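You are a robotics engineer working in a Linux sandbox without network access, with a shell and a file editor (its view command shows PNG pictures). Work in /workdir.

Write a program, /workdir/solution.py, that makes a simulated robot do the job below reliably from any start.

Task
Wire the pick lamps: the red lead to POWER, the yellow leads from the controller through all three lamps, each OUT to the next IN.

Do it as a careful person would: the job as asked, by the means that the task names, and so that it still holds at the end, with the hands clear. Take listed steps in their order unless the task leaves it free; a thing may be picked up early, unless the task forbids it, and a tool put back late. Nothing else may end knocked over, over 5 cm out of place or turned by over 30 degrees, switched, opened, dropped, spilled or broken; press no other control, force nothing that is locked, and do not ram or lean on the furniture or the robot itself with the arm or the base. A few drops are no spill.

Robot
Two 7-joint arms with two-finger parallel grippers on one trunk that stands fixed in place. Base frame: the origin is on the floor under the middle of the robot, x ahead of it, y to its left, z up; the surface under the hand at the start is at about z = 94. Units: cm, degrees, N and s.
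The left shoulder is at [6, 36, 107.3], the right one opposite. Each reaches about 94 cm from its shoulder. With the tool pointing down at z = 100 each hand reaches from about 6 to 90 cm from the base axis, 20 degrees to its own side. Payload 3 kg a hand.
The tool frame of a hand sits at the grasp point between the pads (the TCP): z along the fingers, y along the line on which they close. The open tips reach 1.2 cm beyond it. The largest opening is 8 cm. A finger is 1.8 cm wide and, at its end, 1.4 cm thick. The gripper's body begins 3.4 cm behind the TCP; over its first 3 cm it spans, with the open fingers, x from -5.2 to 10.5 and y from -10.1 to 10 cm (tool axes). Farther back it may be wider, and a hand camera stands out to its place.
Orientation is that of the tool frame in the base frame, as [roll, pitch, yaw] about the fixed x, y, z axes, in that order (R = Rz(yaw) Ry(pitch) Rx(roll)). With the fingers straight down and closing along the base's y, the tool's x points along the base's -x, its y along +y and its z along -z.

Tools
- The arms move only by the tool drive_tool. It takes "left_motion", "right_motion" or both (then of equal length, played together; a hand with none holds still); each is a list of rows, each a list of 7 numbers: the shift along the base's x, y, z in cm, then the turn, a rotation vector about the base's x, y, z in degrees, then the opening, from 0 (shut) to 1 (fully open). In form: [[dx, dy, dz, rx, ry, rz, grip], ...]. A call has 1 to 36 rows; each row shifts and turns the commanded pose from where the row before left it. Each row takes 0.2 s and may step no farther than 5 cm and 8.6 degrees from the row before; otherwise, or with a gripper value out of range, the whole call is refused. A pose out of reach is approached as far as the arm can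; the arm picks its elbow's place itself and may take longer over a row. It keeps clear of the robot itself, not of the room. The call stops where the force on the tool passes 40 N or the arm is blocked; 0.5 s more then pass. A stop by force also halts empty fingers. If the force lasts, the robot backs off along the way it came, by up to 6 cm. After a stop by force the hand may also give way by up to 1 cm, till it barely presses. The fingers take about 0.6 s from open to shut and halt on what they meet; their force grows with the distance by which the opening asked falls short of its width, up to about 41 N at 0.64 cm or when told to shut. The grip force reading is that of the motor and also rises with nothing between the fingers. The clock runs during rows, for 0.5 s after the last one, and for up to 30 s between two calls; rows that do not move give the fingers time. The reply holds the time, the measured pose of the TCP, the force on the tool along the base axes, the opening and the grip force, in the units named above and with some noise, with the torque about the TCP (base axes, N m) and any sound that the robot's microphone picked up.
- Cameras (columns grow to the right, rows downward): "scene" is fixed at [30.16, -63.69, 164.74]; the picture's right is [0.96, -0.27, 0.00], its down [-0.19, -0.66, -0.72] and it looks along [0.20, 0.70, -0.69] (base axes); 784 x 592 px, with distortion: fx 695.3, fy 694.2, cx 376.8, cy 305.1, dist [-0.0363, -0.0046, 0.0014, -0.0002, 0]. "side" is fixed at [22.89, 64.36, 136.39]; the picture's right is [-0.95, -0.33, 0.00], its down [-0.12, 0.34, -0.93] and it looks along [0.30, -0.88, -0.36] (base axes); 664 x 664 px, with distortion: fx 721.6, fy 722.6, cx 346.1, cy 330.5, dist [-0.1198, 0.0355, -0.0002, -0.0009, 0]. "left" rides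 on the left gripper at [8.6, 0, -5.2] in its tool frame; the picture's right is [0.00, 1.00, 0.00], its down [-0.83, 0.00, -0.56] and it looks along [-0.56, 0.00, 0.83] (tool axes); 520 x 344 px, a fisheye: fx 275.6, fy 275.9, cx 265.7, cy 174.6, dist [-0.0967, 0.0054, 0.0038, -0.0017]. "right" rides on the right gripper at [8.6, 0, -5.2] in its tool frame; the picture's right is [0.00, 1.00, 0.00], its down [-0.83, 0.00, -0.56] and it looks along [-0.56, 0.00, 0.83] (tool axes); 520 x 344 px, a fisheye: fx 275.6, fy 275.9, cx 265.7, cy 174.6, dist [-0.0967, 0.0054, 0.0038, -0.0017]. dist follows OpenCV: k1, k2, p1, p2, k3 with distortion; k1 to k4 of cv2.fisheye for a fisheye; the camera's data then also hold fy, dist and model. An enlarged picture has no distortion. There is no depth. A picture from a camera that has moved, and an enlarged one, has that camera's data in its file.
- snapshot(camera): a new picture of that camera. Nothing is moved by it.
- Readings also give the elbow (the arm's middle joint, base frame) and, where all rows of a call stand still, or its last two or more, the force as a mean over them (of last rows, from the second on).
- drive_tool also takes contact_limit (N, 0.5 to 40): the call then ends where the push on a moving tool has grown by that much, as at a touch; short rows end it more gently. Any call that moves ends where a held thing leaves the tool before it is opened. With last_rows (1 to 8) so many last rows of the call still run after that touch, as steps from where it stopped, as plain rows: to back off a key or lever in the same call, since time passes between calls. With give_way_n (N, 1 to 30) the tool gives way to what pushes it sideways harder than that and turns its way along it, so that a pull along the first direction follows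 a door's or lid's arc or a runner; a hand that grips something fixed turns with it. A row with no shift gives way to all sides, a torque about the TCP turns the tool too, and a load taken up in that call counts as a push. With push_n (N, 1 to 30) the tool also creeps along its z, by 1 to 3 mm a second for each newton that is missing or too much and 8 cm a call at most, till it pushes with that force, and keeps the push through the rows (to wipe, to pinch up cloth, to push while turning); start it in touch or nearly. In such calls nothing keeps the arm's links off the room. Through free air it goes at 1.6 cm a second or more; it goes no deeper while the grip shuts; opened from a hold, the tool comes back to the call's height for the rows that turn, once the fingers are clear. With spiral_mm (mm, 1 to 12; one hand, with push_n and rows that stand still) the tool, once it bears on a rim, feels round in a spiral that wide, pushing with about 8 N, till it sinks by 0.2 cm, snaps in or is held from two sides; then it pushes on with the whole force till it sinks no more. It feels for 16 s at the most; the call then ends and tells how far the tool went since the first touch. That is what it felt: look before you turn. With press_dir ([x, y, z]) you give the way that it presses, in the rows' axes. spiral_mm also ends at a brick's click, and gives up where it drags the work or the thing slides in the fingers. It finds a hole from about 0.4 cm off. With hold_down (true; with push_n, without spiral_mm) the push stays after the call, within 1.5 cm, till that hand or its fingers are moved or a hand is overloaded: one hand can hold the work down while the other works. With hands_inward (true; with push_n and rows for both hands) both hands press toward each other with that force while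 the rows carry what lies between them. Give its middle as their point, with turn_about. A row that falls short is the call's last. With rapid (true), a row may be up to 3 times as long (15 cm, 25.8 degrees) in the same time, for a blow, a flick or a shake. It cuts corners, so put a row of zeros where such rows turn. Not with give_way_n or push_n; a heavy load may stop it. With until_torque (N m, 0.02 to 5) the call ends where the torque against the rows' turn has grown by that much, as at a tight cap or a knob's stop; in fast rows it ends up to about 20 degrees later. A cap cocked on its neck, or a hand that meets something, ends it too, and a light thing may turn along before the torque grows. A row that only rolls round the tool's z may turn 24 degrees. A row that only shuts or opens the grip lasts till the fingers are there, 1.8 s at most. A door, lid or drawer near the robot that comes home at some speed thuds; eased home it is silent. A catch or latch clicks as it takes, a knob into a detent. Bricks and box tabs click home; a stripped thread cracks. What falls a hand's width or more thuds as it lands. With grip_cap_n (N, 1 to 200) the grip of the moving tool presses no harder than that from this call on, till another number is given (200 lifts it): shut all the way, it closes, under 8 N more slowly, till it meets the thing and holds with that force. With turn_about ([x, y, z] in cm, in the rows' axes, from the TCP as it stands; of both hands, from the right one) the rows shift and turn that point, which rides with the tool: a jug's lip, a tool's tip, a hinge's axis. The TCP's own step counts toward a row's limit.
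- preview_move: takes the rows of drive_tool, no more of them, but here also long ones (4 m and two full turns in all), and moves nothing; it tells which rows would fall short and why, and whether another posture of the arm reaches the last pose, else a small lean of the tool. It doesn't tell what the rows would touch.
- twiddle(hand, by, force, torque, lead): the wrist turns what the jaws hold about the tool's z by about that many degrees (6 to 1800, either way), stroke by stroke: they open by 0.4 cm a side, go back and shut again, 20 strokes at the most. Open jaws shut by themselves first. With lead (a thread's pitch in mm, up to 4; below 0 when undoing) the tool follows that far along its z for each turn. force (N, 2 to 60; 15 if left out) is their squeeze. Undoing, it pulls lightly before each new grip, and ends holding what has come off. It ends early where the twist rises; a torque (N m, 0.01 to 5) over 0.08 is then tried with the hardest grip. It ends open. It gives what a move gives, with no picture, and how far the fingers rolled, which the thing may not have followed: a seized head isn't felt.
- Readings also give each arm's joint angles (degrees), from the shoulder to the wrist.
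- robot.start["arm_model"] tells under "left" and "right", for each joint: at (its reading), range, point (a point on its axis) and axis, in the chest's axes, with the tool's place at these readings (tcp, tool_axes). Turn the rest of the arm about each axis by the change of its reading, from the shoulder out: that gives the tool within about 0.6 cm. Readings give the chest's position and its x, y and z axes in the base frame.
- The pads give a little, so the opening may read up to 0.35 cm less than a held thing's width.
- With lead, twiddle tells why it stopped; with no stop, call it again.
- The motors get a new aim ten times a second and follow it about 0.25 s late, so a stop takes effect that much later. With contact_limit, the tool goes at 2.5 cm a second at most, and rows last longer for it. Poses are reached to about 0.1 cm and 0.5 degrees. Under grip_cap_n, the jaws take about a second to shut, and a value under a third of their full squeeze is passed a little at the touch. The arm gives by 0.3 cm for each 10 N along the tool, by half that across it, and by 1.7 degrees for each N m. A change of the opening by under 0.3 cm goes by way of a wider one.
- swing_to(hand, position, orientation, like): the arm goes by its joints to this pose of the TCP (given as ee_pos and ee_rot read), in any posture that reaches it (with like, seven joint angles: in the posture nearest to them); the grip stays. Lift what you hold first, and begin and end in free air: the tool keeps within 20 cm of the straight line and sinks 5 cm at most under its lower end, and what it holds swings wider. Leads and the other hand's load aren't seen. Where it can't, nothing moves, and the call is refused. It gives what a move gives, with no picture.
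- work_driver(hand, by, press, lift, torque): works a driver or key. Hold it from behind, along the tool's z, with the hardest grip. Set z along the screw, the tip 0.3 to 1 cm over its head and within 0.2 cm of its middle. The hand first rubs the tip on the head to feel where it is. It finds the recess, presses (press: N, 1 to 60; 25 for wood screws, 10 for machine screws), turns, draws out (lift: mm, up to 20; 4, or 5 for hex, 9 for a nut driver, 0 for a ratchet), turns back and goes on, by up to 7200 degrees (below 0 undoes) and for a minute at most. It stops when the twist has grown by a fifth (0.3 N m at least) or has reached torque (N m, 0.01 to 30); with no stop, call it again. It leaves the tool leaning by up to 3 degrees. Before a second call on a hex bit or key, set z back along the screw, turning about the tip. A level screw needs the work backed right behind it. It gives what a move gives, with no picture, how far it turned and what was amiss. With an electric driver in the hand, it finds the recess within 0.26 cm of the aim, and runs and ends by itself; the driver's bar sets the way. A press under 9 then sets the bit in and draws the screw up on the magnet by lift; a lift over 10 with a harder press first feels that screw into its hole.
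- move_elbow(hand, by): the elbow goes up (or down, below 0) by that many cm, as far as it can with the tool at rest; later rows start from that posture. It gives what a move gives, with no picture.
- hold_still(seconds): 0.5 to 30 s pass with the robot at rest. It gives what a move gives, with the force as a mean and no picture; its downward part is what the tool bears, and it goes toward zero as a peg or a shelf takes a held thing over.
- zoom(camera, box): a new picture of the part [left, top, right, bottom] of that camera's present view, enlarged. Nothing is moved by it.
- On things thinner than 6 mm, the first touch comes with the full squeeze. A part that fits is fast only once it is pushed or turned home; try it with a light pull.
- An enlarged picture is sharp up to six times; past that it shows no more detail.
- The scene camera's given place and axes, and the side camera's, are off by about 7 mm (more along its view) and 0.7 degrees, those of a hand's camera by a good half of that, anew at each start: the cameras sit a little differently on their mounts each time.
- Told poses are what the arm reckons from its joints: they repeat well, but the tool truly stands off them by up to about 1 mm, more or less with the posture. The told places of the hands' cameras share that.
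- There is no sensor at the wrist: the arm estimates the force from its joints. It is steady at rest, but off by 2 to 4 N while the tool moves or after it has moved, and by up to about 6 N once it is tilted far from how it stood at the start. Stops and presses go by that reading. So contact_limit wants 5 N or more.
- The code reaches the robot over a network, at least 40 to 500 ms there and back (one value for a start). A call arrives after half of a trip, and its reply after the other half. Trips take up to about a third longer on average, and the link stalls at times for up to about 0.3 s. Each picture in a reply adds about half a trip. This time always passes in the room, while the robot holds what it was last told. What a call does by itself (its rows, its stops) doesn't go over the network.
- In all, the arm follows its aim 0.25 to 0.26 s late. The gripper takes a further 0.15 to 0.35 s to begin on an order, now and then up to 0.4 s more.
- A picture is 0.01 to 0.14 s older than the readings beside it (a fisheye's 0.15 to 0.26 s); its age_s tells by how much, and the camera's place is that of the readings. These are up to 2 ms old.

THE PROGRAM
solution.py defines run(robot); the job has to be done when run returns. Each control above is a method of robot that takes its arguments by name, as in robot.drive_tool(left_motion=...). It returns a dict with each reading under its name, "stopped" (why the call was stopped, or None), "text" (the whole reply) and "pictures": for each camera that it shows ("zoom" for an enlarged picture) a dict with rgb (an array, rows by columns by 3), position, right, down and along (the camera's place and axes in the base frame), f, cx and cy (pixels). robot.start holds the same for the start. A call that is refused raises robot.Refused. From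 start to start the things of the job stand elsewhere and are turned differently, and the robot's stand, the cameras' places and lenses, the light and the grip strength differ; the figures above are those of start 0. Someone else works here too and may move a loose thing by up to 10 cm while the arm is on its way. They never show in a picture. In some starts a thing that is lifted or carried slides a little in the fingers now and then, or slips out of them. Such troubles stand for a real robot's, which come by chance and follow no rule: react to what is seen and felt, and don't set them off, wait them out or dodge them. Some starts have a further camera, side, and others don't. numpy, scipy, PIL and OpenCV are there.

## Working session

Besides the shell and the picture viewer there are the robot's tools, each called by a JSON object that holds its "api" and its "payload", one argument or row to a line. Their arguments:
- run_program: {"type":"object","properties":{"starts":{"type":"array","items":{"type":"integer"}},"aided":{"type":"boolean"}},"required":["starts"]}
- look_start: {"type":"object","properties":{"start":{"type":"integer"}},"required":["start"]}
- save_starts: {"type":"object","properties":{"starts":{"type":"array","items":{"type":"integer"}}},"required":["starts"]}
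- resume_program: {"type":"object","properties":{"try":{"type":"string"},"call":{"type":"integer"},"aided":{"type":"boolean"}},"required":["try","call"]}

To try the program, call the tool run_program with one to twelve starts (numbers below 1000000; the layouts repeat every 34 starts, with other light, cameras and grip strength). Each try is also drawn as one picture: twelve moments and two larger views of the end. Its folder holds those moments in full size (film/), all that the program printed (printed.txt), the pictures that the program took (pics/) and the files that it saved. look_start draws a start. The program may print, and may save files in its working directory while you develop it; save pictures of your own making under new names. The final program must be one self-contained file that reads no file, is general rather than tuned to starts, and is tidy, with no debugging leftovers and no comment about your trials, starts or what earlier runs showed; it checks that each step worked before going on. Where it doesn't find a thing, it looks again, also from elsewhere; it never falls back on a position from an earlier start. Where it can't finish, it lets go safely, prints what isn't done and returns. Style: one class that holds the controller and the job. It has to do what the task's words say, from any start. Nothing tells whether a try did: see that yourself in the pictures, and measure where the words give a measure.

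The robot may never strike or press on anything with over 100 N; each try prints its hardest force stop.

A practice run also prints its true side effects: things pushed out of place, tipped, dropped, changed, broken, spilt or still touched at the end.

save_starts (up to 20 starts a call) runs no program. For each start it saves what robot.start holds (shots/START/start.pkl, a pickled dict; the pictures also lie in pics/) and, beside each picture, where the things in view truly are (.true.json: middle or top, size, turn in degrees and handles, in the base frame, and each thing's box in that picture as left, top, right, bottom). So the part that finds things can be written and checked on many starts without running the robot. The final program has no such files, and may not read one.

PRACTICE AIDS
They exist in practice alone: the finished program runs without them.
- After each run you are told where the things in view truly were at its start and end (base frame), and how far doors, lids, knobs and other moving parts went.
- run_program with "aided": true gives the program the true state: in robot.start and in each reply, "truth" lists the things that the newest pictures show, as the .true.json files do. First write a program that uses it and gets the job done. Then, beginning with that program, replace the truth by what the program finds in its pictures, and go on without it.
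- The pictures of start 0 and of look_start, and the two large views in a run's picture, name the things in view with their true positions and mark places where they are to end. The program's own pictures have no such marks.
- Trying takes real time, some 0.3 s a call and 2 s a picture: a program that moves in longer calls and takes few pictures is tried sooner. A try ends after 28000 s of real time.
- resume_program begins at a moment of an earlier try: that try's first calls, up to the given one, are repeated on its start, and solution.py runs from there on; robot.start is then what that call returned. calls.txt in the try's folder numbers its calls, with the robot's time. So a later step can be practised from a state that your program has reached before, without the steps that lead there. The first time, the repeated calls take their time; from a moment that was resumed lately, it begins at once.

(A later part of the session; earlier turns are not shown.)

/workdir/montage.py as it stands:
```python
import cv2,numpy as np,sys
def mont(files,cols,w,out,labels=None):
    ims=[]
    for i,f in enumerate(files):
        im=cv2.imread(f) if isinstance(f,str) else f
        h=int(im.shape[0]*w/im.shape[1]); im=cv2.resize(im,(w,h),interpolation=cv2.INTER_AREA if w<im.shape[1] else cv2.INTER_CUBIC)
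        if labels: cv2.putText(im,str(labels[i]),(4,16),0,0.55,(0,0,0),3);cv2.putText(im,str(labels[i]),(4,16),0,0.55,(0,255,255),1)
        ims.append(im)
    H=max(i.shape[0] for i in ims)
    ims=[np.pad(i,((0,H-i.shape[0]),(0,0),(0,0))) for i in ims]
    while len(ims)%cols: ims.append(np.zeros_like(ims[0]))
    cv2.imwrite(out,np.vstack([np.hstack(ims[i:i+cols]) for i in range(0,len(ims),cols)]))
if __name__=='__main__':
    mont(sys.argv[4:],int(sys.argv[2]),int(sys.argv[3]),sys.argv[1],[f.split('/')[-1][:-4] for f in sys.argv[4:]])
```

```bash
cd /workdir && sed -n 900,950p job.py; cat dev.py; cat solution.py; cat t2.py; ls; ls runs
```

```text
    def next_plug(self, plugs, colour, sockets):
        """(plug, socket) for the next end of this link, or None if none is to be seen."""
        seated = {plug.socket: plug for plug in plugs if plug.socket in sockets}
        loose = [plug for plug in plugs if plug.colour == colour and plug.socket is None]
        empty = [socket for socket in sockets if socket not in seated]
        if len(sockets) == 1:
            return (loose[0], empty[0]) if loose else None
        if seated:
            mate = next(iter(seated.values())).mate
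            return (mate, empty[0]) if mate is not None and mate.socket is None else None
        free = [plug for plug in loose if plug.mate is not None and plug.mate.socket is None]
        if not free:
            return None
        plug = max(free, key=lambda p: (round(p.centre[1] + p.mate.centre[1], 3), curl(p.cable)))
        return plug, sockets[0]

    def wire(self, colour, sockets):
        """Work on one link until it is seen to be whole. False if that does not come about."""
        y = self.row.sockets[list(sockets), 1].mean()
        setbacks = 0
        for _ in range(TRIES_PER_LINK):
            if not self.use("left" if y > 0 else "right"):
                return False
            views = self.survey(y, setbacks)
            plugs = find_plugs(views, self.row)
            if set(sockets) <= {plug.socket for plug in plugs}:
                return True
            choice = self.next_plug(plugs, colour, sockets)
            if choice is None:
                setbacks += 1
                continue
            plug, socket = choice
            self.handled += 1
            if not (self.take(plug, [other for other in plugs if other is not plug])
                    and self.plug_in(socket)):
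                setbacks += 1
        return False

    def do_job(self):
        if not self.find_row():
            print("Not done: the sockets were not found.")
            return
        whole = [self.wire(*link) for link in LINKS]
        self.park()
        print(whole)


def run(robot):
    LampWiring(robot).do_job()
"""Development wrapper: logs every call and keeps the replies for replay."""
import sys,os,pickle,time,shutil,traceback,numpy as np
sys.path.insert(0,'/workdir')
def plain(r):
    d={k:v for k,v in r.items() if k!='pictures'}
    d['pictures']={c:dict(p) for c,p in r.get('pictures',{}).items() if c in('left','right','zoom')}
    return d
class Proxy:
    def __init__(s,robot):
        s.r=robot; s.start=robot.start; s.Refused=robot.Refused; s.n=0
        s.f=open('replies.pkl','wb'); pickle.dump(('start',{},plain(robot.start)),s.f); s.t=time.process_time()
    def __getattr__(s,name):
        def call(**kw):
            cpu=time.process_time()-s.t
            s.n+=1
            try: r=getattr(s.r,name)(**kw)
            except s.Refused as e:
                print(f'#{s.n} {name} REFUSED {e}'); raise
            pickle.dump((name,kw,plain(r)),s.f); s.f.flush()
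            who=sys._getframe(1)
            while who.f_code.co_name in('drive','move','look','set_jaws','carry'): who=who.f_back
            who=who.f_code.co_name
            if name=='drive_tool':
                h='left' if 'left_motion' in kw else 'right'; rows=np.array(kw[h+'_motion'])
                o={k:v for k,v in kw.items() if 'motion' not in k}
                print(f"#{s.n} {who} {h[0]} d{rows[:,:3].sum(0).round(2).tolist()} {o or ''}-> {r[h+'_ee_pos']} {r[h+'_ee_rot']} F{r[h+'_ft_force']} op {r[h+'_opening']} t{r['clock']}"+(f" STOP {'touch' if 'as was asked' in r['stopped'] else r['stopped'][:150]}" if r['stopped'] else '')+(f' cpu {cpu:.1f}' if cpu>1 else ''))
                extra=[l for l in r['text'].split('\n') if not l.startswith(('left','right','chest','clock','stopped in','stops so far')) and l.strip()]
                if extra: print('     TEXT',' | '.join(extra)[:400])
            else: print(f"#{s.n} {who} {name} {kw}"+(f' cpu {cpu:.1f}' if cpu>1 else ''))
            s.t=time.process_time()
            return r
        return call
def load(d):
    out=[]
    with open(d+'/replies.pkl','rb') as f:
        while True:
            try: out.append(pickle.load(f))
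            except EOFError: return out
class Replay:
    class Refused(Exception): pass
    def __init__(s,d): s.log=load(d); s.start=s.log[0][2]; s.n=0
    def __getattr__(s,name):
        def call(**kw):
            s.n+=1
            if s.n>=len(s.log): raise EOFError('end of the recording')
            if s.log[s.n][0]!=name: raise EOFError(f'call {s.n}: {name} instead of {s.log[s.n][0]}')
            return s.log[s.n][2]
        return call
def run(robot,fn):
    out=sys.stdout; sys.stdout=open('log.txt','w',buffering=1); shutil.copy('/workdir/job.py','job_used.py')
    t=time.time()
    global KEEP
    import copy
    proxy=Proxy(robot); ev=open('events.pkl','wb')
    def KEEP(name,r,a):
        j=sys._getframe(2).f_locals.get('self')
        args=a[1:] if name!='plan_grasp' else a
        pickle.dump((name,proxy.n,r,args,getattr(j,'mount',None),getattr(j,'row',None)),ev); ev.flush()
    try: fn(proxy)
    except Exception:
        traceback.print_exc(file=sys.stdout); print('CRASH',file=out)
    print('wall',round(time.time()-t)); sys.stdout.close(); sys.stdout=out

def desc(p,plugs=()):
    import job
    e=job.Rotation.from_matrix(p.axes).as_euler('ZYX',degrees=True)
    m=next((i for i,o in enumerate(plugs) if o is p.mate),None)
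    return f"{p.colour[0]} {p.centre.round(2).tolist()} ypr {e.round(1).tolist()} s{p.support:.2f}"+(f" sock {p.socket} gap {p.gap:.2f}" if p.socket is not None else "")+(f" mate {m} ${getattr(p,'price',0):.1f}" if m is not None else "")+(f" boot {p.boot:.2f}" if hasattr(p,'boot') else '')
KEEP=None
def spy(hook=None):
    import job
    if hasattr(job,'_spied'): return
    job._spied=True
    def wrapf(owner,name,show):
        f=getattr(owner,name)
        def g(*a,**k):
            r=f(*a,**k); show(r,*a,**k)
            if hook: hook(name,r,a,sys._getframe(1).f_code.co_name)
            if KEEP is not None and name in('find_plugs','fit_held_plug','plan_grasp'): KEEP(name,r,a)
            return r
        setattr(owner,name,g)
    def plugs(r,*a):
        for i,p in enumerate(r): print('     P',i,desc(p,r))
    wrapf(job,'find_plugs',plugs)
    wrapf(job,'adjust_row',lambda r,*a:print('     ROW',r[0].sockets[0].round(2),round(r[0].yaw,2),r[1].round(2),round(r[2],2)))
    wrapf(job,'fit_held_plug',lambda r,v,e:print('     HELD',None if r is None else desc(r)+f' vs expected {((r.centre-e.centre)@e.axes).round(2).tolist()}'))
    wrapf(job,'plan_grasp',lambda r,p,*a,**k:print('     GRASP',desc(p),f'-> cost {r.cost:.1f} yaw {job.heading(r.axes[:,1])-90:.0f} open {r.opening} ahead {r.ahead:.2f} below {r.below:.2f}'))
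    wrapf(job.LampWiring,'find_hole',lambda r,s,k:print('     HOLE',k,None if r is None else (r-s.row.sockets[k]).round(2).tolist()))
    wrapf(job.LampWiring,'push_home',lambda r,s,h:print('     HOME',r,(h-s.held_plug().centre).round(2).tolist()))
def events(d,kind=None):
    out=[]
    with open(d+'/events.pkl','rb') as f:
        while True:
            try: out.append(pickle.load(f))
            except EOFError: return [e for e in out if kind in(None,e[0])]
def pic(log,n): return list(log[n][2]['pictures'].values())[0]
def pics_before(log,n,k): return [pic(log,i) for i in range(1,n+1) if log[i][0] in('snapshot','zoom')][-k:]
import sys
sys.path.insert(0,'/workdir')
import dev, job
def run(robot):
    dev.spy(); dev.run(robot,job.run)
import sys,glob,json,time,pickle,os
import dev,job
from job import *
from t1 import draw,desc
from montage import mont
def surveys(d):
    f=d+'/surveys.pkl'
    if os.path.exists(f): return pickle.load(open(f,'rb'))
    r=dev.Replay(d); j=job.LampWiring(r); j.find_row(); out=[]
    for hand,k in (('right',5),('left',1)):
        j.use(hand); j.survey(j.row.sockets[k:k+2,1].mean())
        pics=[x[2]['pictures'][hand] for x in r.log[:r.n+1] if x[0]=='snapshot' and hand in x[2]['pictures']][-2:]
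        out.append((hand,j.row,j.mount,pics))
    pickle.dump(out,open(f,'wb')); return out
def truth(n):
    T={}
    for f in glob.glob(f'shots/{n}/pics/*.true.json'):
        for t in json.load(open(f))['things']:
            if 'plug' in t['name']: T[tuple(t['centre'])]=t
    return list(T.values())
if __name__=='__main__':
  ims=[]; ALL=[]
  for n in [int(a) for a in sys.argv[1:]]:
    d=f'runs/011_start{n}'; T=truth(n)
    for hand,row,mount,pics in surveys(d):
        views=[remounted(make_view(p),mount) for p in pics]
        t=time.time(); P=find_plugs(views,row); print(n,hand,'t %.1f'%(time.time()-t),len(P),'of',len(T),'paired',sum(p.mate is not None for p in P),'minsup %.2f'%min(p.support for p in P),'maxprice %.1f'%max(getattr(p,'price',0) for p in P),end=' ');E=[]
        for i,p in enumerate(P):
            q=min(T,key=lambda t:np.linalg.norm(p.centre-t['centre']))
            E.append([*(p.centre-q['centre']),wrap(heading(p.axes[:,0])-q['yaw']-90)])
            if os.environ.get('V'): print('\n   ',i,desc(p,P),'| err',np.round(E[-1],2).tolist(),end='')
        print('worst',np.abs(E).max(0).round(2).tolist()); ALL+=[e for e,p in zip(E,P) if abs(p.centre[1]-(views[0].origin[1]+views[1].origin[1])/2)<20]
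        ims+=[draw(v,pp['rgb'],P) for v,pp in zip(views,pics)]
  mont([i[40:560] for i in ims[:8]],2,800,'v/t2.png',None)
  A=np.array(ALL); A[:,3]=(A[:,3]+90)%180-90; print(len(A),'mean',A.mean(0).round(3),'sd',A.std(0).round(3))
__pycache__
dev.py
job.py
job_v0.py
lib.py
m1.py
m2.py
m3.py
m4.py
montage.py
pics
runs
shots
solution.py
start0
t1.py
t2.py
t3.py
t4.py
t5.py
t6.py
t7.py
t8.py
t9.py
v
002_start1
004_start0
005_start0
006_start0
007_start0
008_start0
008_start14
008_start6
009_start0
010_start0
011_start1
011_start11
011_start14
011_start19
011_start2
011_start22
011_start23
011_start28
011_start30
011_start33
011_start6
011_start8
012_start0
012_start1
```

```bash
cd /workdir && ls runs/012_start1; cat runs/012_start1/printed.txt; cat runs/012_start1/log.txt | cut -c1-230 | head -150
```

```text
calls.txt
events.pkl
film
film.png
job_used.py
log.txt
pics
printed.txt
replies.pkl
solution.py
#1 park l d[-11.14, 19.87, -4.09] -> [37.98, 42.02, 124.0] [-179.8, 0.1, 180.0] F[-0.7, -0.3, 1.0] op 7.99 t2.5
#2 park r d[-12.69, -14.04, 1.09] -> [37.93, -42.05, 123.95] [179.8, 0.1, -180.0] F[0.4, -0.2, 2.4] op 7.99 t4.1
#3 park r d[0.07, 0.05, 0.05] -> [38.04, -41.93, 124.06] [180.0, -0.1, -180.0] F[-0.9, 0.3, 1.8] op 7.99 t4.9
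#4 calibrate l d[10.24, -37.42, -10.03] -> [48.21, 4.55, 114.06] [179.9, 0.0, -179.9] F[-1.1, 0.2, 0.4] op 7.99 t7.7
#5 calibrate l d[4.04, 0.0, -11.06] -> [52.29, 4.56, 102.9] [180.0, 0.0, -180.0] F[-0.7, 0.1, 0.2] op 7.99 t9.3
#6 calibrate snapshot {'camera': 'left'}
#7 calibrate l d[-2.04, -5.01, 0.1] -> [50.25, -0.41, 103.04] [180.0, 24.0, -145.1] F[-1.1, -0.8, 1.0] op 7.99 t11.7
#8 calibrate snapshot {'camera': 'left'}
#9 calibrate l d[0.0, 9.96, -0.04] -> [50.24, 9.6, 103.09] [-179.8, 24.0, 145.0] F[-1.9, -0.2, -0.6] op 7.99 t14.9
#10 calibrate snapshot {'camera': 'left'}
#11 calibrate l d[7.01, -5.05, -2.09] -> [57.27, 4.55, 100.97] [179.7, 24.0, -179.9] F[-2.1, 0.5, -0.3] op 7.99 t17.1
#12 calibrate snapshot {'camera': 'left'}
#13 calibrate l d[-9.02, 0.0, 13.03] -> [48.11, 4.5, 114.04] [-179.8, -0.1, 179.7] F[-0.4, 0.2, 0.7] op 7.99 t19.0
     ROW [64.2 16.3 97.6] -0.04 [-0.25  0.35  0.45 -0.34 -0.29  0.09] 0.19
#14 survey l d[1.08, 3.76, 5.96] -> [49.25, 8.34, 119.94] [179.8, -14.0, -179.8] F[-0.1, 0.3, -0.1] op 7.99 t20.4
#15 survey snapshot {'camera': 'left'}
#16 survey l d[-0.04, 15.92, 0.06] -> [49.25, 24.24, 120.06] [180.0, -13.9, 180.0] F[0.5, 0.1, -0.2] op 7.99 t22.4
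#17 survey snapshot {'camera': 'left'}
     P 0 r [56.54, 15.98, 94.81] ypr [2.5, 0.0, 0.7] s0.78
     P 1 y [52.62, -11.29, 94.81] ypr [17.3, -1.0, -0.9] s0.90 mate 2 $7.7
     P 2 y [50.32, -3.61, 94.83] ypr [17.3, -1.3, -3.0] s0.85 mate 1 $7.7
     P 3 y [56.7, 4.7, 94.8] ypr [-1.8, -0.0, -2.6] s0.71 mate 4 $2.4
     P 4 y [56.84, 12.75, 94.8] ypr [-0.6, 0.1, 1.4] s0.70 mate 3 $2.4
     P 5 y [57.75, -16.22, 96.61] ypr [-11.9, 0.3, -1.3] s0.52
     GRASP r [56.54, 15.98, 94.81] ypr [2.5, 0.0, 0.7] s0.78 -> cost 7.6 yaw 2 open 2.2 ahead 0.65 below 1.05
#18 take l d[6.64, -8.29, -17.7] -> [55.89, 15.95, 102.34] [180.0, 24.7, -177.4] F[-2.2, -1.1, 0.8] op 2.26 t27.6 cpu 2.7
#19 take snapshot {'camera': 'left'}
     GRASP r [56.58, 16.05, 94.79] ypr [0.6, 0.6, -0.3] s0.84 -> cost 5.7 yaw 1 open 2.2 ahead 0.65 below 1.05
#20 take l d[0.04, 0.09, -4.0] -> [55.93, 16.05, 98.35] [179.9, 24.6, -179.5] F[-1.3, -0.3, 1.6] op 2.26 t29.5
#21 take l d[0.0, -0.01, -2.51] {'contact_limit': 8}-> [55.91, 16.02, 97.12] [-180.0, 24.6, -179.4] F[-1.1, 0.9, 1.6] op 2.23 t31.1 STOP stopped in row 5 (left hand): the force on the tool changed by as much as was asked; the comm
     TEXT stopped in row 5 (left hand): the force on the tool changed by as much as was asked; the commanded pose now lies on the row's line, as far along as the tool got
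#22 let_go l d[0.0, 0.0, 0.0] -> [55.91, 16.01, 97.11] [-179.8, 24.2, -179.3] F[-1.8, 0.7, 0.3] op 2.26 t32.1
#23 let_go l d[-0.7, 0.0, 7.0] -> [55.22, 16.05, 104.08] [-179.7, 24.2, -179.3] F[-0.4, 0.4, -0.1] op 2.26 t33.3
Trying again: the fingers came down on something.
#24 survey l d[-2.02, -2.79, 11.92] -> [53.2, 13.25, 116.03] [-180.0, -13.9, 179.7] F[-0.7, -0.5, -0.4] op 2.26 t35.5
#25 survey snapshot {'camera': 'left'}
#26 survey l d[0.01, 16.01, -0.03] -> [53.18, 29.23, 115.93] [-179.9, -13.9, -179.8] F[-0.9, 0.1, 0.4] op 2.26 t37.9
#27 survey snapshot {'camera': 'left'}
     P 0 r [56.52, 16.02, 94.85] ypr [2.8, 0.4, 1.6] s0.81
     P 1 y [50.3, -3.54, 94.81] ypr [14.4, 0.4, -1.8] s0.94 mate 4 $8.9
     P 2 y [56.85, 12.77, 94.8] ypr [-1.3, 0.1, -1.2] s0.83 mate 3 $2.8
     P 3 y [56.67, 4.76, 94.84] ypr [-3.8, 0.5, -4.8] s0.82 mate 2 $2.8
     P 4 y [52.58, -11.21, 94.85] ypr [12.2, 0.9, -0.6] s0.82 mate 1 $8.9
     GRASP r [56.52, 16.02, 94.85] ypr [2.8, 0.4, 1.6] s0.81 -> cost 7.8 yaw 3 open 2.2 ahead 0.65 below 1.05
#28 take l d[2.69, -13.24, -13.53] -> [55.88, 15.97, 102.43] [179.8, 24.2, -177.4] F[-1.4, -0.2, 0.3] op 2.26 t42.5 cpu 2.3
#29 take snapshot {'camera': 'left'}
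     GRASP r [56.52, 16.1, 94.82] ypr [3.0, 1.1, 2.2] s0.84 -> cost 6.3 yaw 3 open 2.2 ahead 0.65 below 1.05
#30 take l d[-0.01, 0.1, -4.06] -> [55.83, 16.07, 98.38] [179.9, 24.4, -177.0] F[-2.1, -0.4, 0.4] op 2.26 t44.5
#31 take l d[0.04, -0.0, -2.51] {'contact_limit': 8}-> [55.97, 16.09, 95.79] [-179.8, 23.9, -176.8] F[-1.1, -0.5, 0.2] op 2.26 t46.3
#32 take l d[0.0, 0.0, 0.0] -> [55.94, 16.1, 95.86] [-179.8, 23.9, -176.8] F[-1.9, -0.3, 1.2] op 1.54 t47.7
#33 plug_in l d[0.0, 0.0, 4.8] -> [55.91, 16.03, 100.64] [-179.8, 23.9, -176.8] F[-0.1, -0.9, 0.3] op 1.54 t49.1
#34 plug_in l d[2.94, 0.28, 0.01] -> [58.91, 16.29, 100.67] [-180.0, 24.8, -179.8] F[-1.7, -0.1, 0.0] op 1.54 t50.1
#35 find_hole l d[-0.06, 0.02, -3.07] -> [58.87, 16.33, 97.59] [180.0, 24.8, 179.7] F[-2.2, 0.2, -0.3] op 1.54 t51.8
#36 look_at_held zoom {'camera': 'left', 'box': [195, 204, 335, 344]}
     HELD r [59.58, 16.53, 96.53] ypr [-0.3, -0.5, 0.1] s0.77 boot 1.00 vs expected [0.06, 0.2, -0.01]
     HOLE 0 [0.0, 0.08, 0.02]
#37 plug_in l d[1.63, -0.15, 1.09] -> [60.41, 16.21, 98.64] [180.0, 24.7, -179.8] F[-2.0, -0.1, 0.3] op 1.54 t53.8
#38 push_home l d[2.38, -0.0, 0.0] {'contact_limit': 16}-> [62.11, 16.15, 98.66] [179.8, 24.2, 179.9] F[-2.4, -0.8, 0.1] op 1.54 t57.5 STOP stopped in row 16 (left hand): the force on the tool changed by as much as was asked; the 
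     TEXT heard: snap | stopped in row 16 (left hand): the force on the tool changed by as much as was asked; the commanded pose now lies on the row's line, as far along as the tool got
#39 push_home l d[1.0, -0.0, 0.0] {'contact_limit': 22}-> [62.12, 16.16, 98.67] [180.0, 24.0, 179.8] F[-3.9, -1.3, -0.7] op 1.54 t59.4 STOP stopped in row 6 (left hand): the force on the tool changed by as much as was asked; the c
     TEXT stopped in row 6 (left hand): the force on the tool changed by as much as was asked; the commanded pose now lies on the row's line, as far along as the tool got
#40 look_at_held zoom {'camera': 'left', 'box': [195, 204, 335, 344]}
     HELD r [62.82, 16.39, 97.8] ypr [0.3, -10.4, 0.0] s0.58 boot 1.00 vs expected [-0.0, 0.03, 0.21]
     HOME True [-0.12, -0.02, -0.19]
#41 let_go l d[0.0, 0.0, 0.0] -> [62.2, 16.23, 98.67] [-179.9, 24.6, 179.8] F[-2.0, -1.0, 0.5] op 2.83 t61.5
#42 let_go l d[-0.7, 0.0, 7.0] -> [61.42, 16.19, 105.68] [-179.8, 24.6, 179.8] F[-1.4, -0.6, -1.0] op 2.83 t62.8
#43 survey l d[-8.22, -2.93, 10.32] -> [53.23, 13.35, 115.96] [179.6, -14.1, 179.9] F[-0.9, 0.0, 0.5] op 2.83 t65.0
#44 survey snapshot {'camera': 'left'}
#45 survey l d[-0.02, 15.91, 0.04] -> [53.25, 29.2, 116.02] [179.9, -13.8, -179.7] F[-1.0, -0.6, 0.3] op 2.83 t67.0
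#46 survey snapshot {'camera': 'left'}
     P 0 r [62.61, 16.29, 97.61] ypr [0.0, 0.1, 0.2] s0.86 sock 0 gap 0.09
     P 1 y [50.31, -3.53, 94.81] ypr [15.5, 0.4, -1.2] s0.96 mate 2 $11.3
     P 2 y [52.62, -11.27, 94.8] ypr [11.5, 0.7, -0.3] s0.88 mate 1 $11.3
     P 3 y [56.88, 12.67, 94.81] ypr [-1.7, 0.2, -1.6] s0.80 mate 4 $2.6
     P 4 y [56.69, 4.75, 94.82] ypr [-5.1, 0.4, -4.3] s0.76 mate 3 $2.6
#47 survey l d[-4.05, -14.19, 3.98] -> [49.22, 14.96, 120.04] [180.0, -14.2, 179.9] F[-0.8, 0.4, -0.4] op 2.83 t70.9 cpu 1.9
#48 survey snapshot {'camera': 'left'}
#49 survey l d[-0.03, -15.95, -0.04] -> [49.17, -0.99, 119.9] [-179.8, -13.9, 179.9] F[-1.1, 0.4, -0.8] op 2.83 t72.9
#50 survey snapshot {'camera': 'left'}
     P 0 r [62.53, 16.23, 97.62] ypr [0.3, 0.2, -0.6] s0.84 sock 0 gap 0.17
     P 1 y [50.28, -3.66, 94.83] ypr [17.0, -0.4, -5.6] s0.92 mate 2 $6.9
     P 2 y [52.59, -11.31, 94.86] ypr [16.9, -1.1, -5.3] s0.85 mate 1 $6.9
     P 3 y [58.78, -17.79, 94.87] ypr [-18.4, 2.0, -3.1] s0.81 mate 6 $4.2
     P 4 y [56.83, 12.6, 94.84] ypr [-1.8, 0.1, -1.2] s0.81 mate 5 $2.5
     P 5 y [56.62, 4.76, 94.9] ypr [-0.1, 0.1, 3.9] s0.69 mate 4 $2.5
     P 6 y [57.27, -25.57, 94.92] ypr [-16.6, 1.5, -0.8] s0.64 mate 3 $4.2
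     GRASP y [56.83, 12.6, 94.84] ypr [-1.8, 0.1, -1.2] s0.81 -> cost 2.1 yaw -2 open 2.8 ahead 0.65 below 1.05
#51 take l d[7.0, 13.41, -17.51] -> [56.21, 12.46, 102.45] [179.8, 24.8, 178.1] F[-1.6, 0.2, 1.4] op 2.83 t78.4 cpu 3.1
#52 take snapshot {'camera': 'left'}
     GRASP y [56.93, 12.73, 94.8] ypr [-1.6, 0.2, 0.9] s0.83 -> cost 2.9 yaw -2 open 2.2 ahead 0.65 below 1.05
#53 take l d[0.07, 0.29, -4.1] -> [56.24, 12.72, 98.35] [-179.8, 25.1, 178.8] F[-1.7, 0.4, 0.6] op 2.23 t80.8
#54 take l d[0.04, 0.03, -2.5] {'contact_limit': 8}-> [56.29, 12.79, 95.84] [179.6, 24.7, 178.1] F[-0.9, -0.3, 1.3] op 2.23 t82.6
#55 take l d[0.0, 0.0, 0.0] -> [56.29, 12.78, 95.84] [179.6, 24.6, 178.1] F[-0.8, -0.6, 1.0] op 1.54 t84.0
#56 plug_in l d[0.0, 0.0, 4.81] -> [56.29, 12.74, 100.6] [179.6, 24.6, 178.1] F[-1.9, -1.4, 0.3] op 1.54 t85.6
#57 plug_in l d[2.56, -2.83, 0.05] -> [58.84, 9.96, 100.65] [-179.6, 25.2, 179.9] F[-2.4, 1.3, 0.3] op 1.54 t86.6
#58 find_hole l d[0.01, -0.05, -3.05] -> [58.87, 9.87, 97.58] [179.9, 24.9, 179.8] F[-1.6, -0.2, 1.3] op 1.54 t88.3
#59 look_at_held zoom {'camera': 'left', 'box': [195, 204, 335, 344]}
     HELD y [59.7, 10.07, 96.56] ypr [-0.5, -0.0, 0.1] s0.74 boot 0.83 vs expected [0.18, 0.2, 0.03]
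     HOLE 1 [0.0, 0.06, 0.02]
#60 plug_in l d[1.5, -0.11, 1.06] -> [60.37, 9.69, 98.64] [179.9, 24.9, -179.7] F[-1.8, 0.2, -0.4] op 1.54 t90.3
#61 push_home l d[2.3, -0.0, 0.0] {'contact_limit': 16}-> [62.04, 9.76, 98.61] [-180.0, 24.8, -179.7] F[-3.8, 0.6, -0.3] op 1.54 t94.2 STOP stopped in row 16 (left hand): the force on the tool changed by as much as was asked; the 
     TEXT heard: snap | stopped in row 16 (left hand): the force on the tool changed by as much as was asked; the commanded pose now lies on the row's line, as far along as the tool got
#62 push_home l d[1.0, -0.0, 0.0] {'contact_limit': 22}-> [62.05, 9.75, 98.63] [179.9, 24.4, -179.7] F[-3.6, 1.4, -0.3] op 1.54 t96.2 STOP stopped in row 7 (left hand): the force on the tool changed by as much as was asked; the co
     TEXT stopped in row 7 (left hand): the force on the tool changed by as much as was asked; the commanded pose now lies on the row's line, as far along as the tool got
#63 look_at_held zoom {'camera': 'left', 'box': [195, 204, 335, 344]}
     HELD y [62.92, 9.96, 97.55] ypr [-0.1, -0.6, 0.1] s0.60 boot 1.00 vs expected [0.05, 0.0, -0.05]
     HOME True [-0.23, 0.01, 0.07]
#64 let_go l d[0.0, 0.0, 0.0] -> [62.1, 9.72, 98.66] [-179.6, 24.7, -179.5] F[-1.2, -0.9, -0.6] op 2.83 t98.4
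#65 let_go l d[-0.7, 0.0, 7.0] -> [61.42, 9.72, 105.59] [-179.6, 24.7, -179.4] F[-1.2, 0.3, 0.3] op 2.83 t99.6
#66 survey l d[-12.22, 5.29, 14.41] -> [49.15, 15.01, 120.06] [179.8, -13.9, 179.7] F[-0.7, -0.4, -0.3] op 2.83 t101.8
#67 survey snapshot {'camera': 'left'}
#68 survey l d[0.04, -16.0, -0.06] -> [49.26, -1.0, 119.98] [179.9, -13.9, -179.9] F[-0.7, 0.6, 1.1] op 2.83 t103.8
#69 survey snapshot {'camera': 'left'}
     P 0 r [62.62, 16.23, 97.6] ypr [0.4, 0.2, -1.0] s0.87 sock 0 gap 0.08
     P 1 y [61.89, 9.83, 97.59] ypr [-1.2, -0.2, -0.6] s0.68 sock 1 gap 0.80 mate 5 $2.8
     P 2 r [63.89, 16.32, 95.83] ypr [-0.7, -1.5, -4.0] s0.57
     P 3 y [50.35, -3.66, 94.79] ypr [16.5, -1.0, -3.5] s0.99 mate 4 $5.2
     P 4 y [52.65, -11.32, 94.8] ypr [16.5, -0.9, -2.2] s0.87 mate 3 $5.2
     P 5 y [60.02, 2.45, 94.79] ypr [-1.2, 0.1, 0.6] s0.73 mate 1 $2.8
     P 6 y [58.8, -17.81, 94.79] ypr [-17.0, 0.3, -0.9] s0.70 mate 7 $5.4
     P 7 y [57.33, -25.65, 94.8] ypr [-12.6, 0.2, -0.4] s0.70 mate 6 $5.4
     GRASP y [60.02, 2.45, 94.79] ypr [-1.2, 0.1, 0.6] s0.73 -> cost 0.0 yaw -1 open 2.8 ahead 0.65 below 1.05
#70 take l d[10.11, 3.46, -17.64] -> [59.29, 2.5, 102.27] [179.9, 24.9, 178.9] F[-1.3, -0.3, 0.2] op 2.83 t110.3 cpu 4.1
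#71 take snapshot {'camera': 'left'}
     GRASP y [59.98, 2.55, 94.78] ypr [-1.9, 1.1, 0.7] s0.84 -> cost 0.0 yaw -2 open 2.8 ahead 0.65 below 1.05
#72 take l d[0.04, 0.07, -3.94] -> [59.35, 2.55, 98.4] [180.0, 23.8, 178.0] F[-1.5, -0.6, 0.9] op 2.83 t112.6 cpu 1.1
#73 take l d[-0.02, 0.02, -2.57] {'contact_limit': 8}-> [59.31, 2.53, 95.85] [-180.0, 23.8, 177.9] F[-1.5, 0.6, 1.8] op 2.83 t114.4
#74 take l d[0.0, 0.0, 0.0] -> [59.34, 2.55, 95.8] [180.0, 23.8, 178.0] F[-2.0, 0.8, 0.3] op 1.54 t115.8
#75 plug_in l d[0.0, 0.0, 4.86] -> [59.33, 2.56, 100.6] [180.0, 23.7, 178.0] F[-1.6, -0.1, -0.1] op 1.54 t117.3
#76 plug_in l d[-0.49, 0.45, 0.05] -> [58.86, 3.0, 100.73] [179.9, 25.3, 179.8] F[-1.8, -0.2, -0.2] op 1.51 t118.1
#77 find_hole l d[-0.02, 0.01, -3.13] -> [58.84, 3.0, 97.52] [-179.8, 24.9, 179.9] F[-1.4, 0.1, 0.7] op 1.51 t119.8
#78 look_at_held zoom {'camera': 'left', 'box': [195, 204, 335, 344]}
     HELD y [59.97, 3.2, 96.52] ypr [-0.4, -4.7, -0.2] s0.70 boot 0.89 vs expected [0.48, 0.21, 0.05]
     HOLE 2 [0.0, 0.08, 0.03]
#79 put_down l d[-4.7, -0.0, 0.37] -> [54.1, 3.01, 97.99] [179.9, 20.3, -179.8] F[-0.9, -0.5, 1.8] op 1.51 t122.0
#80 put_down l d[0.04, -0.01, -2.0] {'contact_limit': 7}-> [54.15, 2.96, 95.93] [179.8, 20.3, -179.8] F[-1.3, 0.0, 0.4] op 1.51 t123.6
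#81 let_go l d[0.0, 0.0, 0.0] -> [54.15, 2.97, 95.93] [179.8, 20.3, -179.8] F[-1.5, 0.3, 0.8] op 2.83 t125.0
#82 let_go l d[-0.7, 0.0, 7.0] -> [53.46, 3.03, 102.88] [179.9, 20.3, -179.8] F[-2.5, -0.2, -0.4] op 2.83 t126.2
Trying again: the plug could not be aimed as it was held.
#83 survey l d[-0.27, 0.98, 13.12] -> [53.2, 4.05, 116.02] [180.0, -14.1, 179.8] F[-0.5, 0.1, -0.7] op 2.83 t128.3
#84 survey snapshot {'camera': 'left'}
#85 survey l d[0.0, 15.96, -0.02] -> [53.26, 20.0, 116.02] [180.0, -14.1, -179.7] F[0.3, -1.1, 0.2] op 2.83 t130.3
#86 survey snapshot {'camera': 'left'}
     P 0 r [62.61, 16.26, 97.62] ypr [-1.1, -0.2, -0.9] s0.89 sock 0 gap 0.09
     P 1 y [62.66, 9.88, 97.6] ypr [0.4, -0.1, 0.4] s0.82 sock 1 gap 0.03 mate 5 $3.4
     P 2 y [52.59, -11.25, 94.8] ypr [15.1, -0.3, -1.3] s0.96 mate 3 $3.1
     P 3 y [50.29, -3.56, 94.78] ypr [17.0, 0.1, -1.4] s0.78 mate 2 $3.1
     P 4 y [58.8, -17.74, 94.81] ypr [-14.9, 0.7, -0.2] s0.76
     P 5 y [55.64, 2.38, 94.79] ypr [-26.5, -0.0, 0.7] s0.70 mate 1 $3.4
     GRASP y [55.64, 2.38, 94.79] ypr [-26.5, -0.0, 0.7] s0.70 -> cost 0.0 yaw -26 open 2.8 ahead 0.65 below 1.05
```

View /workdir/runs/012_start1/film.png

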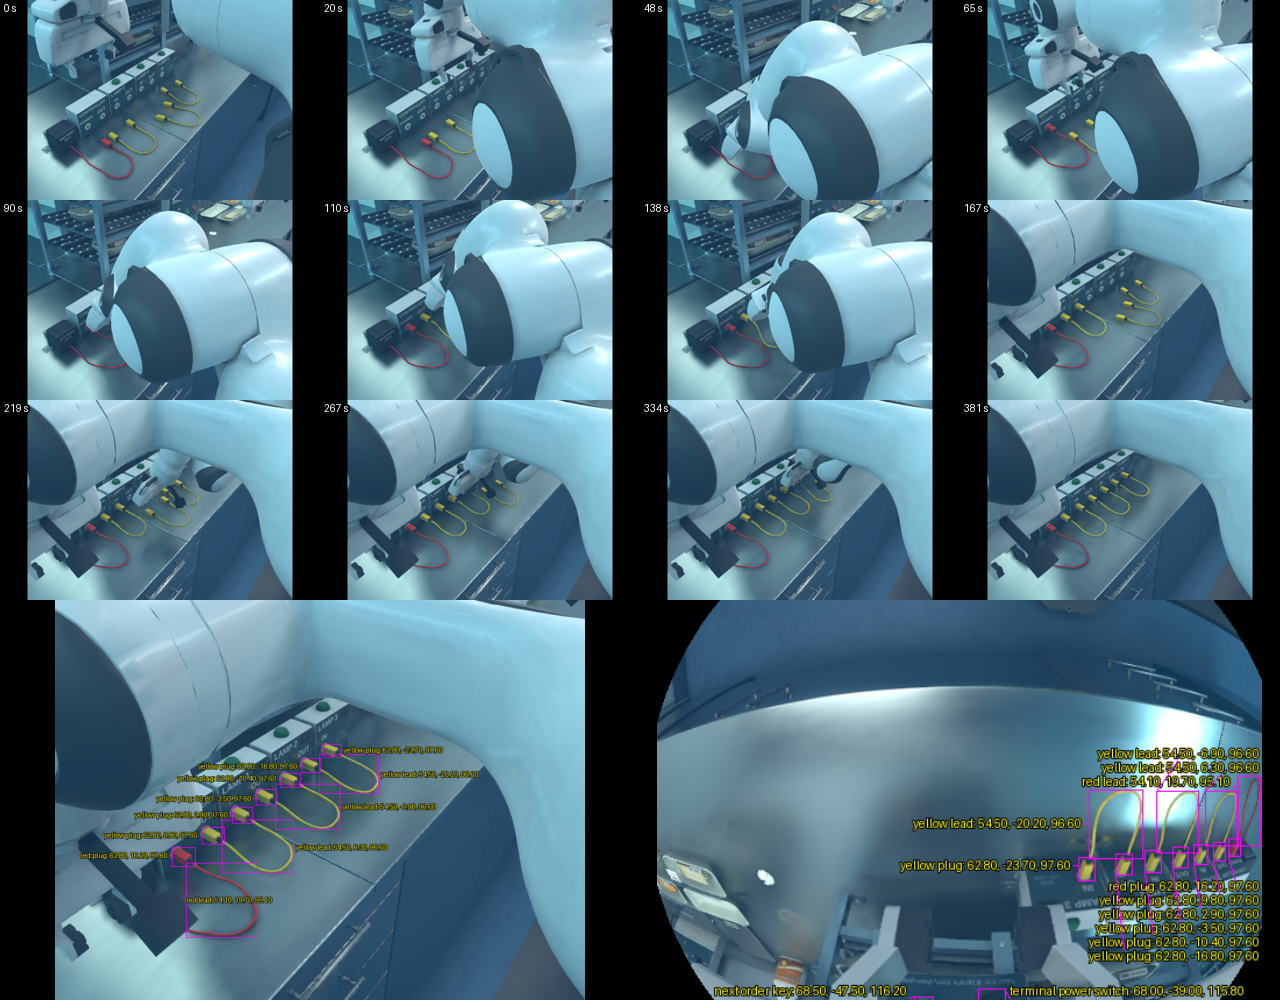

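```bash
cd /workdir && cat t1.py t3.py t8.py t9.py montage.py; ls shots | wc -l; ls shots/0/pics; cat shots/0/pics/000_scene.true.json | head -80
```

```text
import pickle,json,time,sys,glob
from job import *
import job
def draw(view,pic,plugs,scale=2):
    im=cv2.resize(np.ascontiguousarray(pic[...,::-1]),None,fx=scale,fy=scale,interpolation=cv2.INTER_CUBIC)
    P=lambda X:tuple(np.round((project(view,np.array(X))+.5)*scale-.5).astype(int).tolist())
    for k,p in enumerate(plugs):
        C=p.centre+np.sign(CORE)*BODY@p.axes.T
        for i in range(8):
            for j in range(i):
                if bin(i^j).count('1')==1: cv2.line(im,P(C[i]),P(C[j]),(255,0,255),1)
        cv2.circle(im,P(p.centre+2.5*p.axes[:,0]),3,(0,0,255),-1)
        cv2.putText(im,f'{k}:{p.support:.2f}',P(p.centre+[4,0,0]),0,.45,(0,255,0),1)
        if p.cable is not None:
            for q in p.cable: cv2.circle(im,P(q),1,[(255,0,0),(0,0,255),(0,128,0),(0,0,0)][min(k,next((i for i,o in enumerate(plugs) if o is p.mate),k))%4],-1)
    return im
def desc(p,plugs=()):
    e=Rotation.from_matrix(p.axes).as_euler('ZYX',degrees=True)
    m=next((i for i,o in enumerate(plugs) if o is p.mate),None)
    return f"{p.colour[0]} {p.centre.round(2).tolist()} ypr {e.round(1).tolist()} s{p.support:.2f}"+(f" sock {p.socket} gap {p.gap:.2f}" if p.socket is not None else "")+(f" mate {m} {getattr(p,'price',0):.1f} L{(len(p.cable)-1)/2} curl {curl(p.cable):.0f}" if m is not None else "")
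if __name__=='__main__':
  for d in sorted(glob.glob('runs/008_start*')):
    n=int(d.split('start')[1]); s=pickle.load(open(f'shots/{n}/start.pkl','rb'))
    t=time.time(); row=search_row([make_view(s['pictures'][h]) for h in SIDE]); print(n,row.sockets[0],row.yaw,time.time()-t)
    pics=[(f.split('/')[-1][:-6],make_view(list(pickle.load(open(f,'rb'))['pictures'].values())[0])) for f in sorted(glob.glob(d+'/*t[0-9][0-9].pkl'))]
    S=[(h,v,ring_pixels(v,row)) for h,v in pics]; print([len(x[2]) for x in S])
    for sub in [range(8),(4,5,6,1),(4,5,0),(4,5,6,7),(4,5,0,1)]:
        r,m,e=adjust_row(row,[S[i+o] for o in(0,8) for i in sub]); print('  ',r.sockets[0].round(2),round(r.yaw,2),m['left'].round(2),m['right'].round(2),round(e,2))
from t2 import *
def crop(v,rgb,p,reach=0.25,half=None,size=360):
    c=project(v,p.centre); half=half or 3.2*v.focal[0]/np.linalg.norm(p.centre-v.origin); k=size/2/half
    M=np.array([[k,0,size/2-k*c[0]],[0,k,size/2-k*c[1]]]); im=cv2.warpAffine(np.ascontiguousarray(rgb[...,::-1]),M,(size,size),flags=cv2.INTER_CUBIC)
    P=lambda X:tuple(np.round(M[:,:2]@project(v,np.array(X))+M[:,2]).astype(int).tolist())
    C=p.centre+np.sign(CORE)*BODY@p.axes.T
    for i in range(8):
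        for j in range(i):
            if bin(i^j).count('1')==1: cv2.line(im,P(C[i]),P(C[j]),(255,0,255),1)
    e=job.outline_points(v,p,reach)
    for q in e.points: cv2.circle(im,P(p.centre+q@e.frame.axes[:2]),2,(0,0,255),-1)
    return im
if __name__=='__main__':
  ims=[]
  for n,k in ((33,0),(11,0)):
    hand,row,mount,pics=surveys(f'runs/011_start{n}')[k]
    views=[remounted(make_view(p),mount) for p in pics]
    old=job.fit_plug
    def spy(views,guess,*a,**k):
        p=old(views,guess,*a,**k); print('  guess',desc(guess),'->',desc(p))
        if p.support<0.62: ims.extend(crop(v,q['rgb'],p) for v,q in zip(views,pics))
        return p
    job.fit_plug=spy
    job.loose_plugs(views,row,'yellow',[]); job.fit_plug=old
  mont(ims[:12],4,360,'v/t3.png',None)
"""replay a run and collect the in-hand fits"""
from t2 import *
import io,contextlib,importlib.util
def collect(d):
    spec=importlib.util.spec_from_file_location('jobu',d+'/job_used.py'); J=importlib.util.module_from_spec(spec); spec.loader.exec_module(J)
    r=dev.Replay(d); j=J.LampWiring(r); out=[]
    for name in('find_plugs','fit_held_plug','plan_grasp','adjust_row'):
        def w(name,f):
            def g(*a):
                import copy
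                res=f(*a); out.append((name,r.n,copy.deepcopy(res),copy.deepcopy(a[1:] if name!='plan_grasp' else a),j.mount,j.row)); return res
            setattr(J,name,g)
        w(name,getattr(J,name))
    with contextlib.redirect_stdout(io.StringIO()): j.do_job()
    with open(d+'/events.pkl','wb') as f:
        for e in out:
            if e[0]!='adjust_row': pickle.dump(e,f)
if __name__=='__main__': collect(sys.argv[1])
from t2 import *
from t3 import crop
ims=[];lab=[]
for d in sys.argv[1].split(','):
  log=dev.load(d)
  for name,n,res,args,mount,row in dev.events(d,'fit_held_plug'):
    if len(sys.argv)>2 and str(n) not in sys.argv[2:]: continue
    pic=dev.pic(log,n); v=remounted(make_view(pic),mount); t=time.time(); p=fit_held_plug(v,args[0])
    print(n,None if res is None else dev.desc(res),'|',None if p is None else dev.desc(p),'%.1f'%(time.time()-t))
    ims.append(crop(v,pic['rgb'],p or args[0],reach=.2,half=140,size=380)); lab.append(str(n))
mont(ims[:12],4,380,'v/t3.png',lab[:12])
import cv2,numpy as np,sys
def mont(files,cols,w,out,labels=None):
    ims=[]
    for i,f in enumerate(files):
        im=cv2.imread(f) if isinstance(f,str) else f
        h=int(im.shape[0]*w/im.shape[1]); im=cv2.resize(im,(w,h),interpolation=cv2.INTER_AREA if w<im.shape[1] else cv2.INTER_CUBIC)
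        if labels: cv2.putText(im,str(labels[i]),(4,16),0,0.55,(0,0,0),3);cv2.putText(im,str(labels[i]),(4,16),0,0.55,(0,255,255),1)
        ims.append(im)
    H=max(i.shape[0] for i in ims)
    ims=[np.pad(i,((0,H-i.shape[0]),(0,0),(0,0))) for i in ims]
    while len(ims)%cols: ims.append(np.zeros_like(ims[0]))
    cv2.imwrite(out,np.vstack([np.hstack(ims[i:i+cols]) for i in range(0,len(ims),cols)]))
if __name__=='__main__':
    mont(sys.argv[4:],int(sys.argv[2]),int(sys.argv[3]),sys.argv[1],[f.split('/')[-1][:-4] for f in sys.argv[4:]])
34
000_left.json
000_left.png
000_left.true.json
000_right.json
000_right.png
000_right.true.json
000_scene.json
000_scene.png
000_scene.true.json
000_side.json
000_side.png
000_side.true.json
{"time_s": 0.0, "things": [{"name": "red lead", "centre": [51.9, 15.7, 94.4], "corners": [[64.2, 18.8, 95.2], [64.2, 18.8, 95.2], [44.9, 16.7, 94.2], [46.5, 11.2, 94.2]], "top_z": 95.2, "box": [327, 236, 445, 296]}, {"name": "red plug", "centre": [58.0, 10.9, 94.8], "size": [1.6, 1.6, 5.0], "yaw": -86.0, "tilt": 90, "foot_top_z": [94.0, 95.6], "box": [407, 269, 438, 285]}, {"name": "yellow lead", "centre": [47.0, 1.8, 94.3], "corners": [[53.0, -2.4, 94.8], [53.2, 5.6, 94.8], [43.3, 4.6, 94.2], [43.8, -1.1, 94.2]], "top_z": 94.8, "box": [334, 305, 417, 359]}, {"name": "yellow plug", "centre": [55.4, 5.6, 94.8], "size": [1.6, 1.6, 5.0], "yaw": -91.0, "tilt": 90, "foot_top_z": [94.0, 95.6], "box": [401, 295, 434, 311]}, {"name": "yellow plug", "centre": [55.3, -2.4, 94.8], "size": [1.6, 1.6, 5.0], "yaw": -91.0, "tilt": 90, "foot_top_z": [94.0, 95.6], "box": [416, 334, 452, 351]}, {"name": "yellow lead", "centre": [44.9, -12.1, 94.3], "corners": [[51.4, -8.9, 94.8], [41.5, -8.9, 94.2], [41.4, -14.6, 94.2], [50.4, -16.8, 94.8]], "top_z": 94.8, "box": [341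, 382, 433, 445]}, {"name": "yellow plug", "centre": [53.6, -9.1, 94.8], "size": [1.6, 1.6, 5.0], "yaw": -97.0, "tilt": 90, "foot_top_z": [94.0, 95.6], "box": [420, 372, 458, 389]}, {"name": "yellow plug", "centre": [52.7, -17.1, 94.8], "size": [1.6, 1.6, 5.0], "yaw": -97.0, "tilt": 90, "foot_top_z": [94.0, 95.6], "box": [433, 421, 472, 440]}, {"name": "yellow lead", "centre": [44.2, -23.7, 94.3], "corners": [[51.4, -22.3, 94.8], [41.8, -19.8, 94.2], [40.2, -25.3, 94.2], [48.4, -29.7, 94.8]], "top_z": 94.8, "box": [361, 463, 456, 534]}, {"name": "yellow plug", "centre": [53.5, -23.2, 94.8], "size": [1.6, 1.6, 5.0], "yaw": -112.0, "tilt": 90, "foot_top_z": [94.0, 95.6], "box": [455, 461, 498, 480]}, {"name": "yellow plug", "centre": [50.5, -30.6, 94.8], "size": [1.6, 1.6, 5.0], "yaw": -112.0, "tilt": 90, "foot_top_z": [94.0, 95.6], "box": [453, 523, 499, 544]}, {"name": "terminal power switch", "centre": [68.0, -44.0, 115.8], "handles": [[67.4, -44.0, 115.8]], "moves": "turns", "axis": [1.0, 0.0, 0.0], "pivot": [68.8, -44.0, 115.8], "now": 30.0, "shut_open": [-30.0, 30.0], "box": [742, 475, 791, 517]}, {"name": "dish lid", "centre": [81.0, -25.8, 111.6], "size": [29.3, 9.7, 2.1], "yaw": -90.0, "tilt": 4, "foot_top_z": [109.6, 113.5], "box": [648, 245, 791, 425]}, {"name": "pumpkin slice", "centre": [80.8, -25.6, 108.5], "size": [17.4, 5.1, 2.4], "yaw": -90.0, "tilt": 4, "foot_top_z": [106.8, 110.3], "box": [727, 317, 774, 374]}, {"name": "next order key", "centre": [68.4, -52.5, 116.2], "handles": [[68.1, -52.5, 116.2]], "moves": "slides", "axis": [1.0, 0.0, 0.0], "now": -0.0, "shut_open": [0.0, 0.3]}, {"name": "long dish", "centre": [81.0, -25.6, 108.7], "size": [29.5, 9.8, 3.6], "yaw": -90.0, "tilt": 4, "foot_top_z": [106.0, 111.4], "box": [640, 255, 792, 440]}]}
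```

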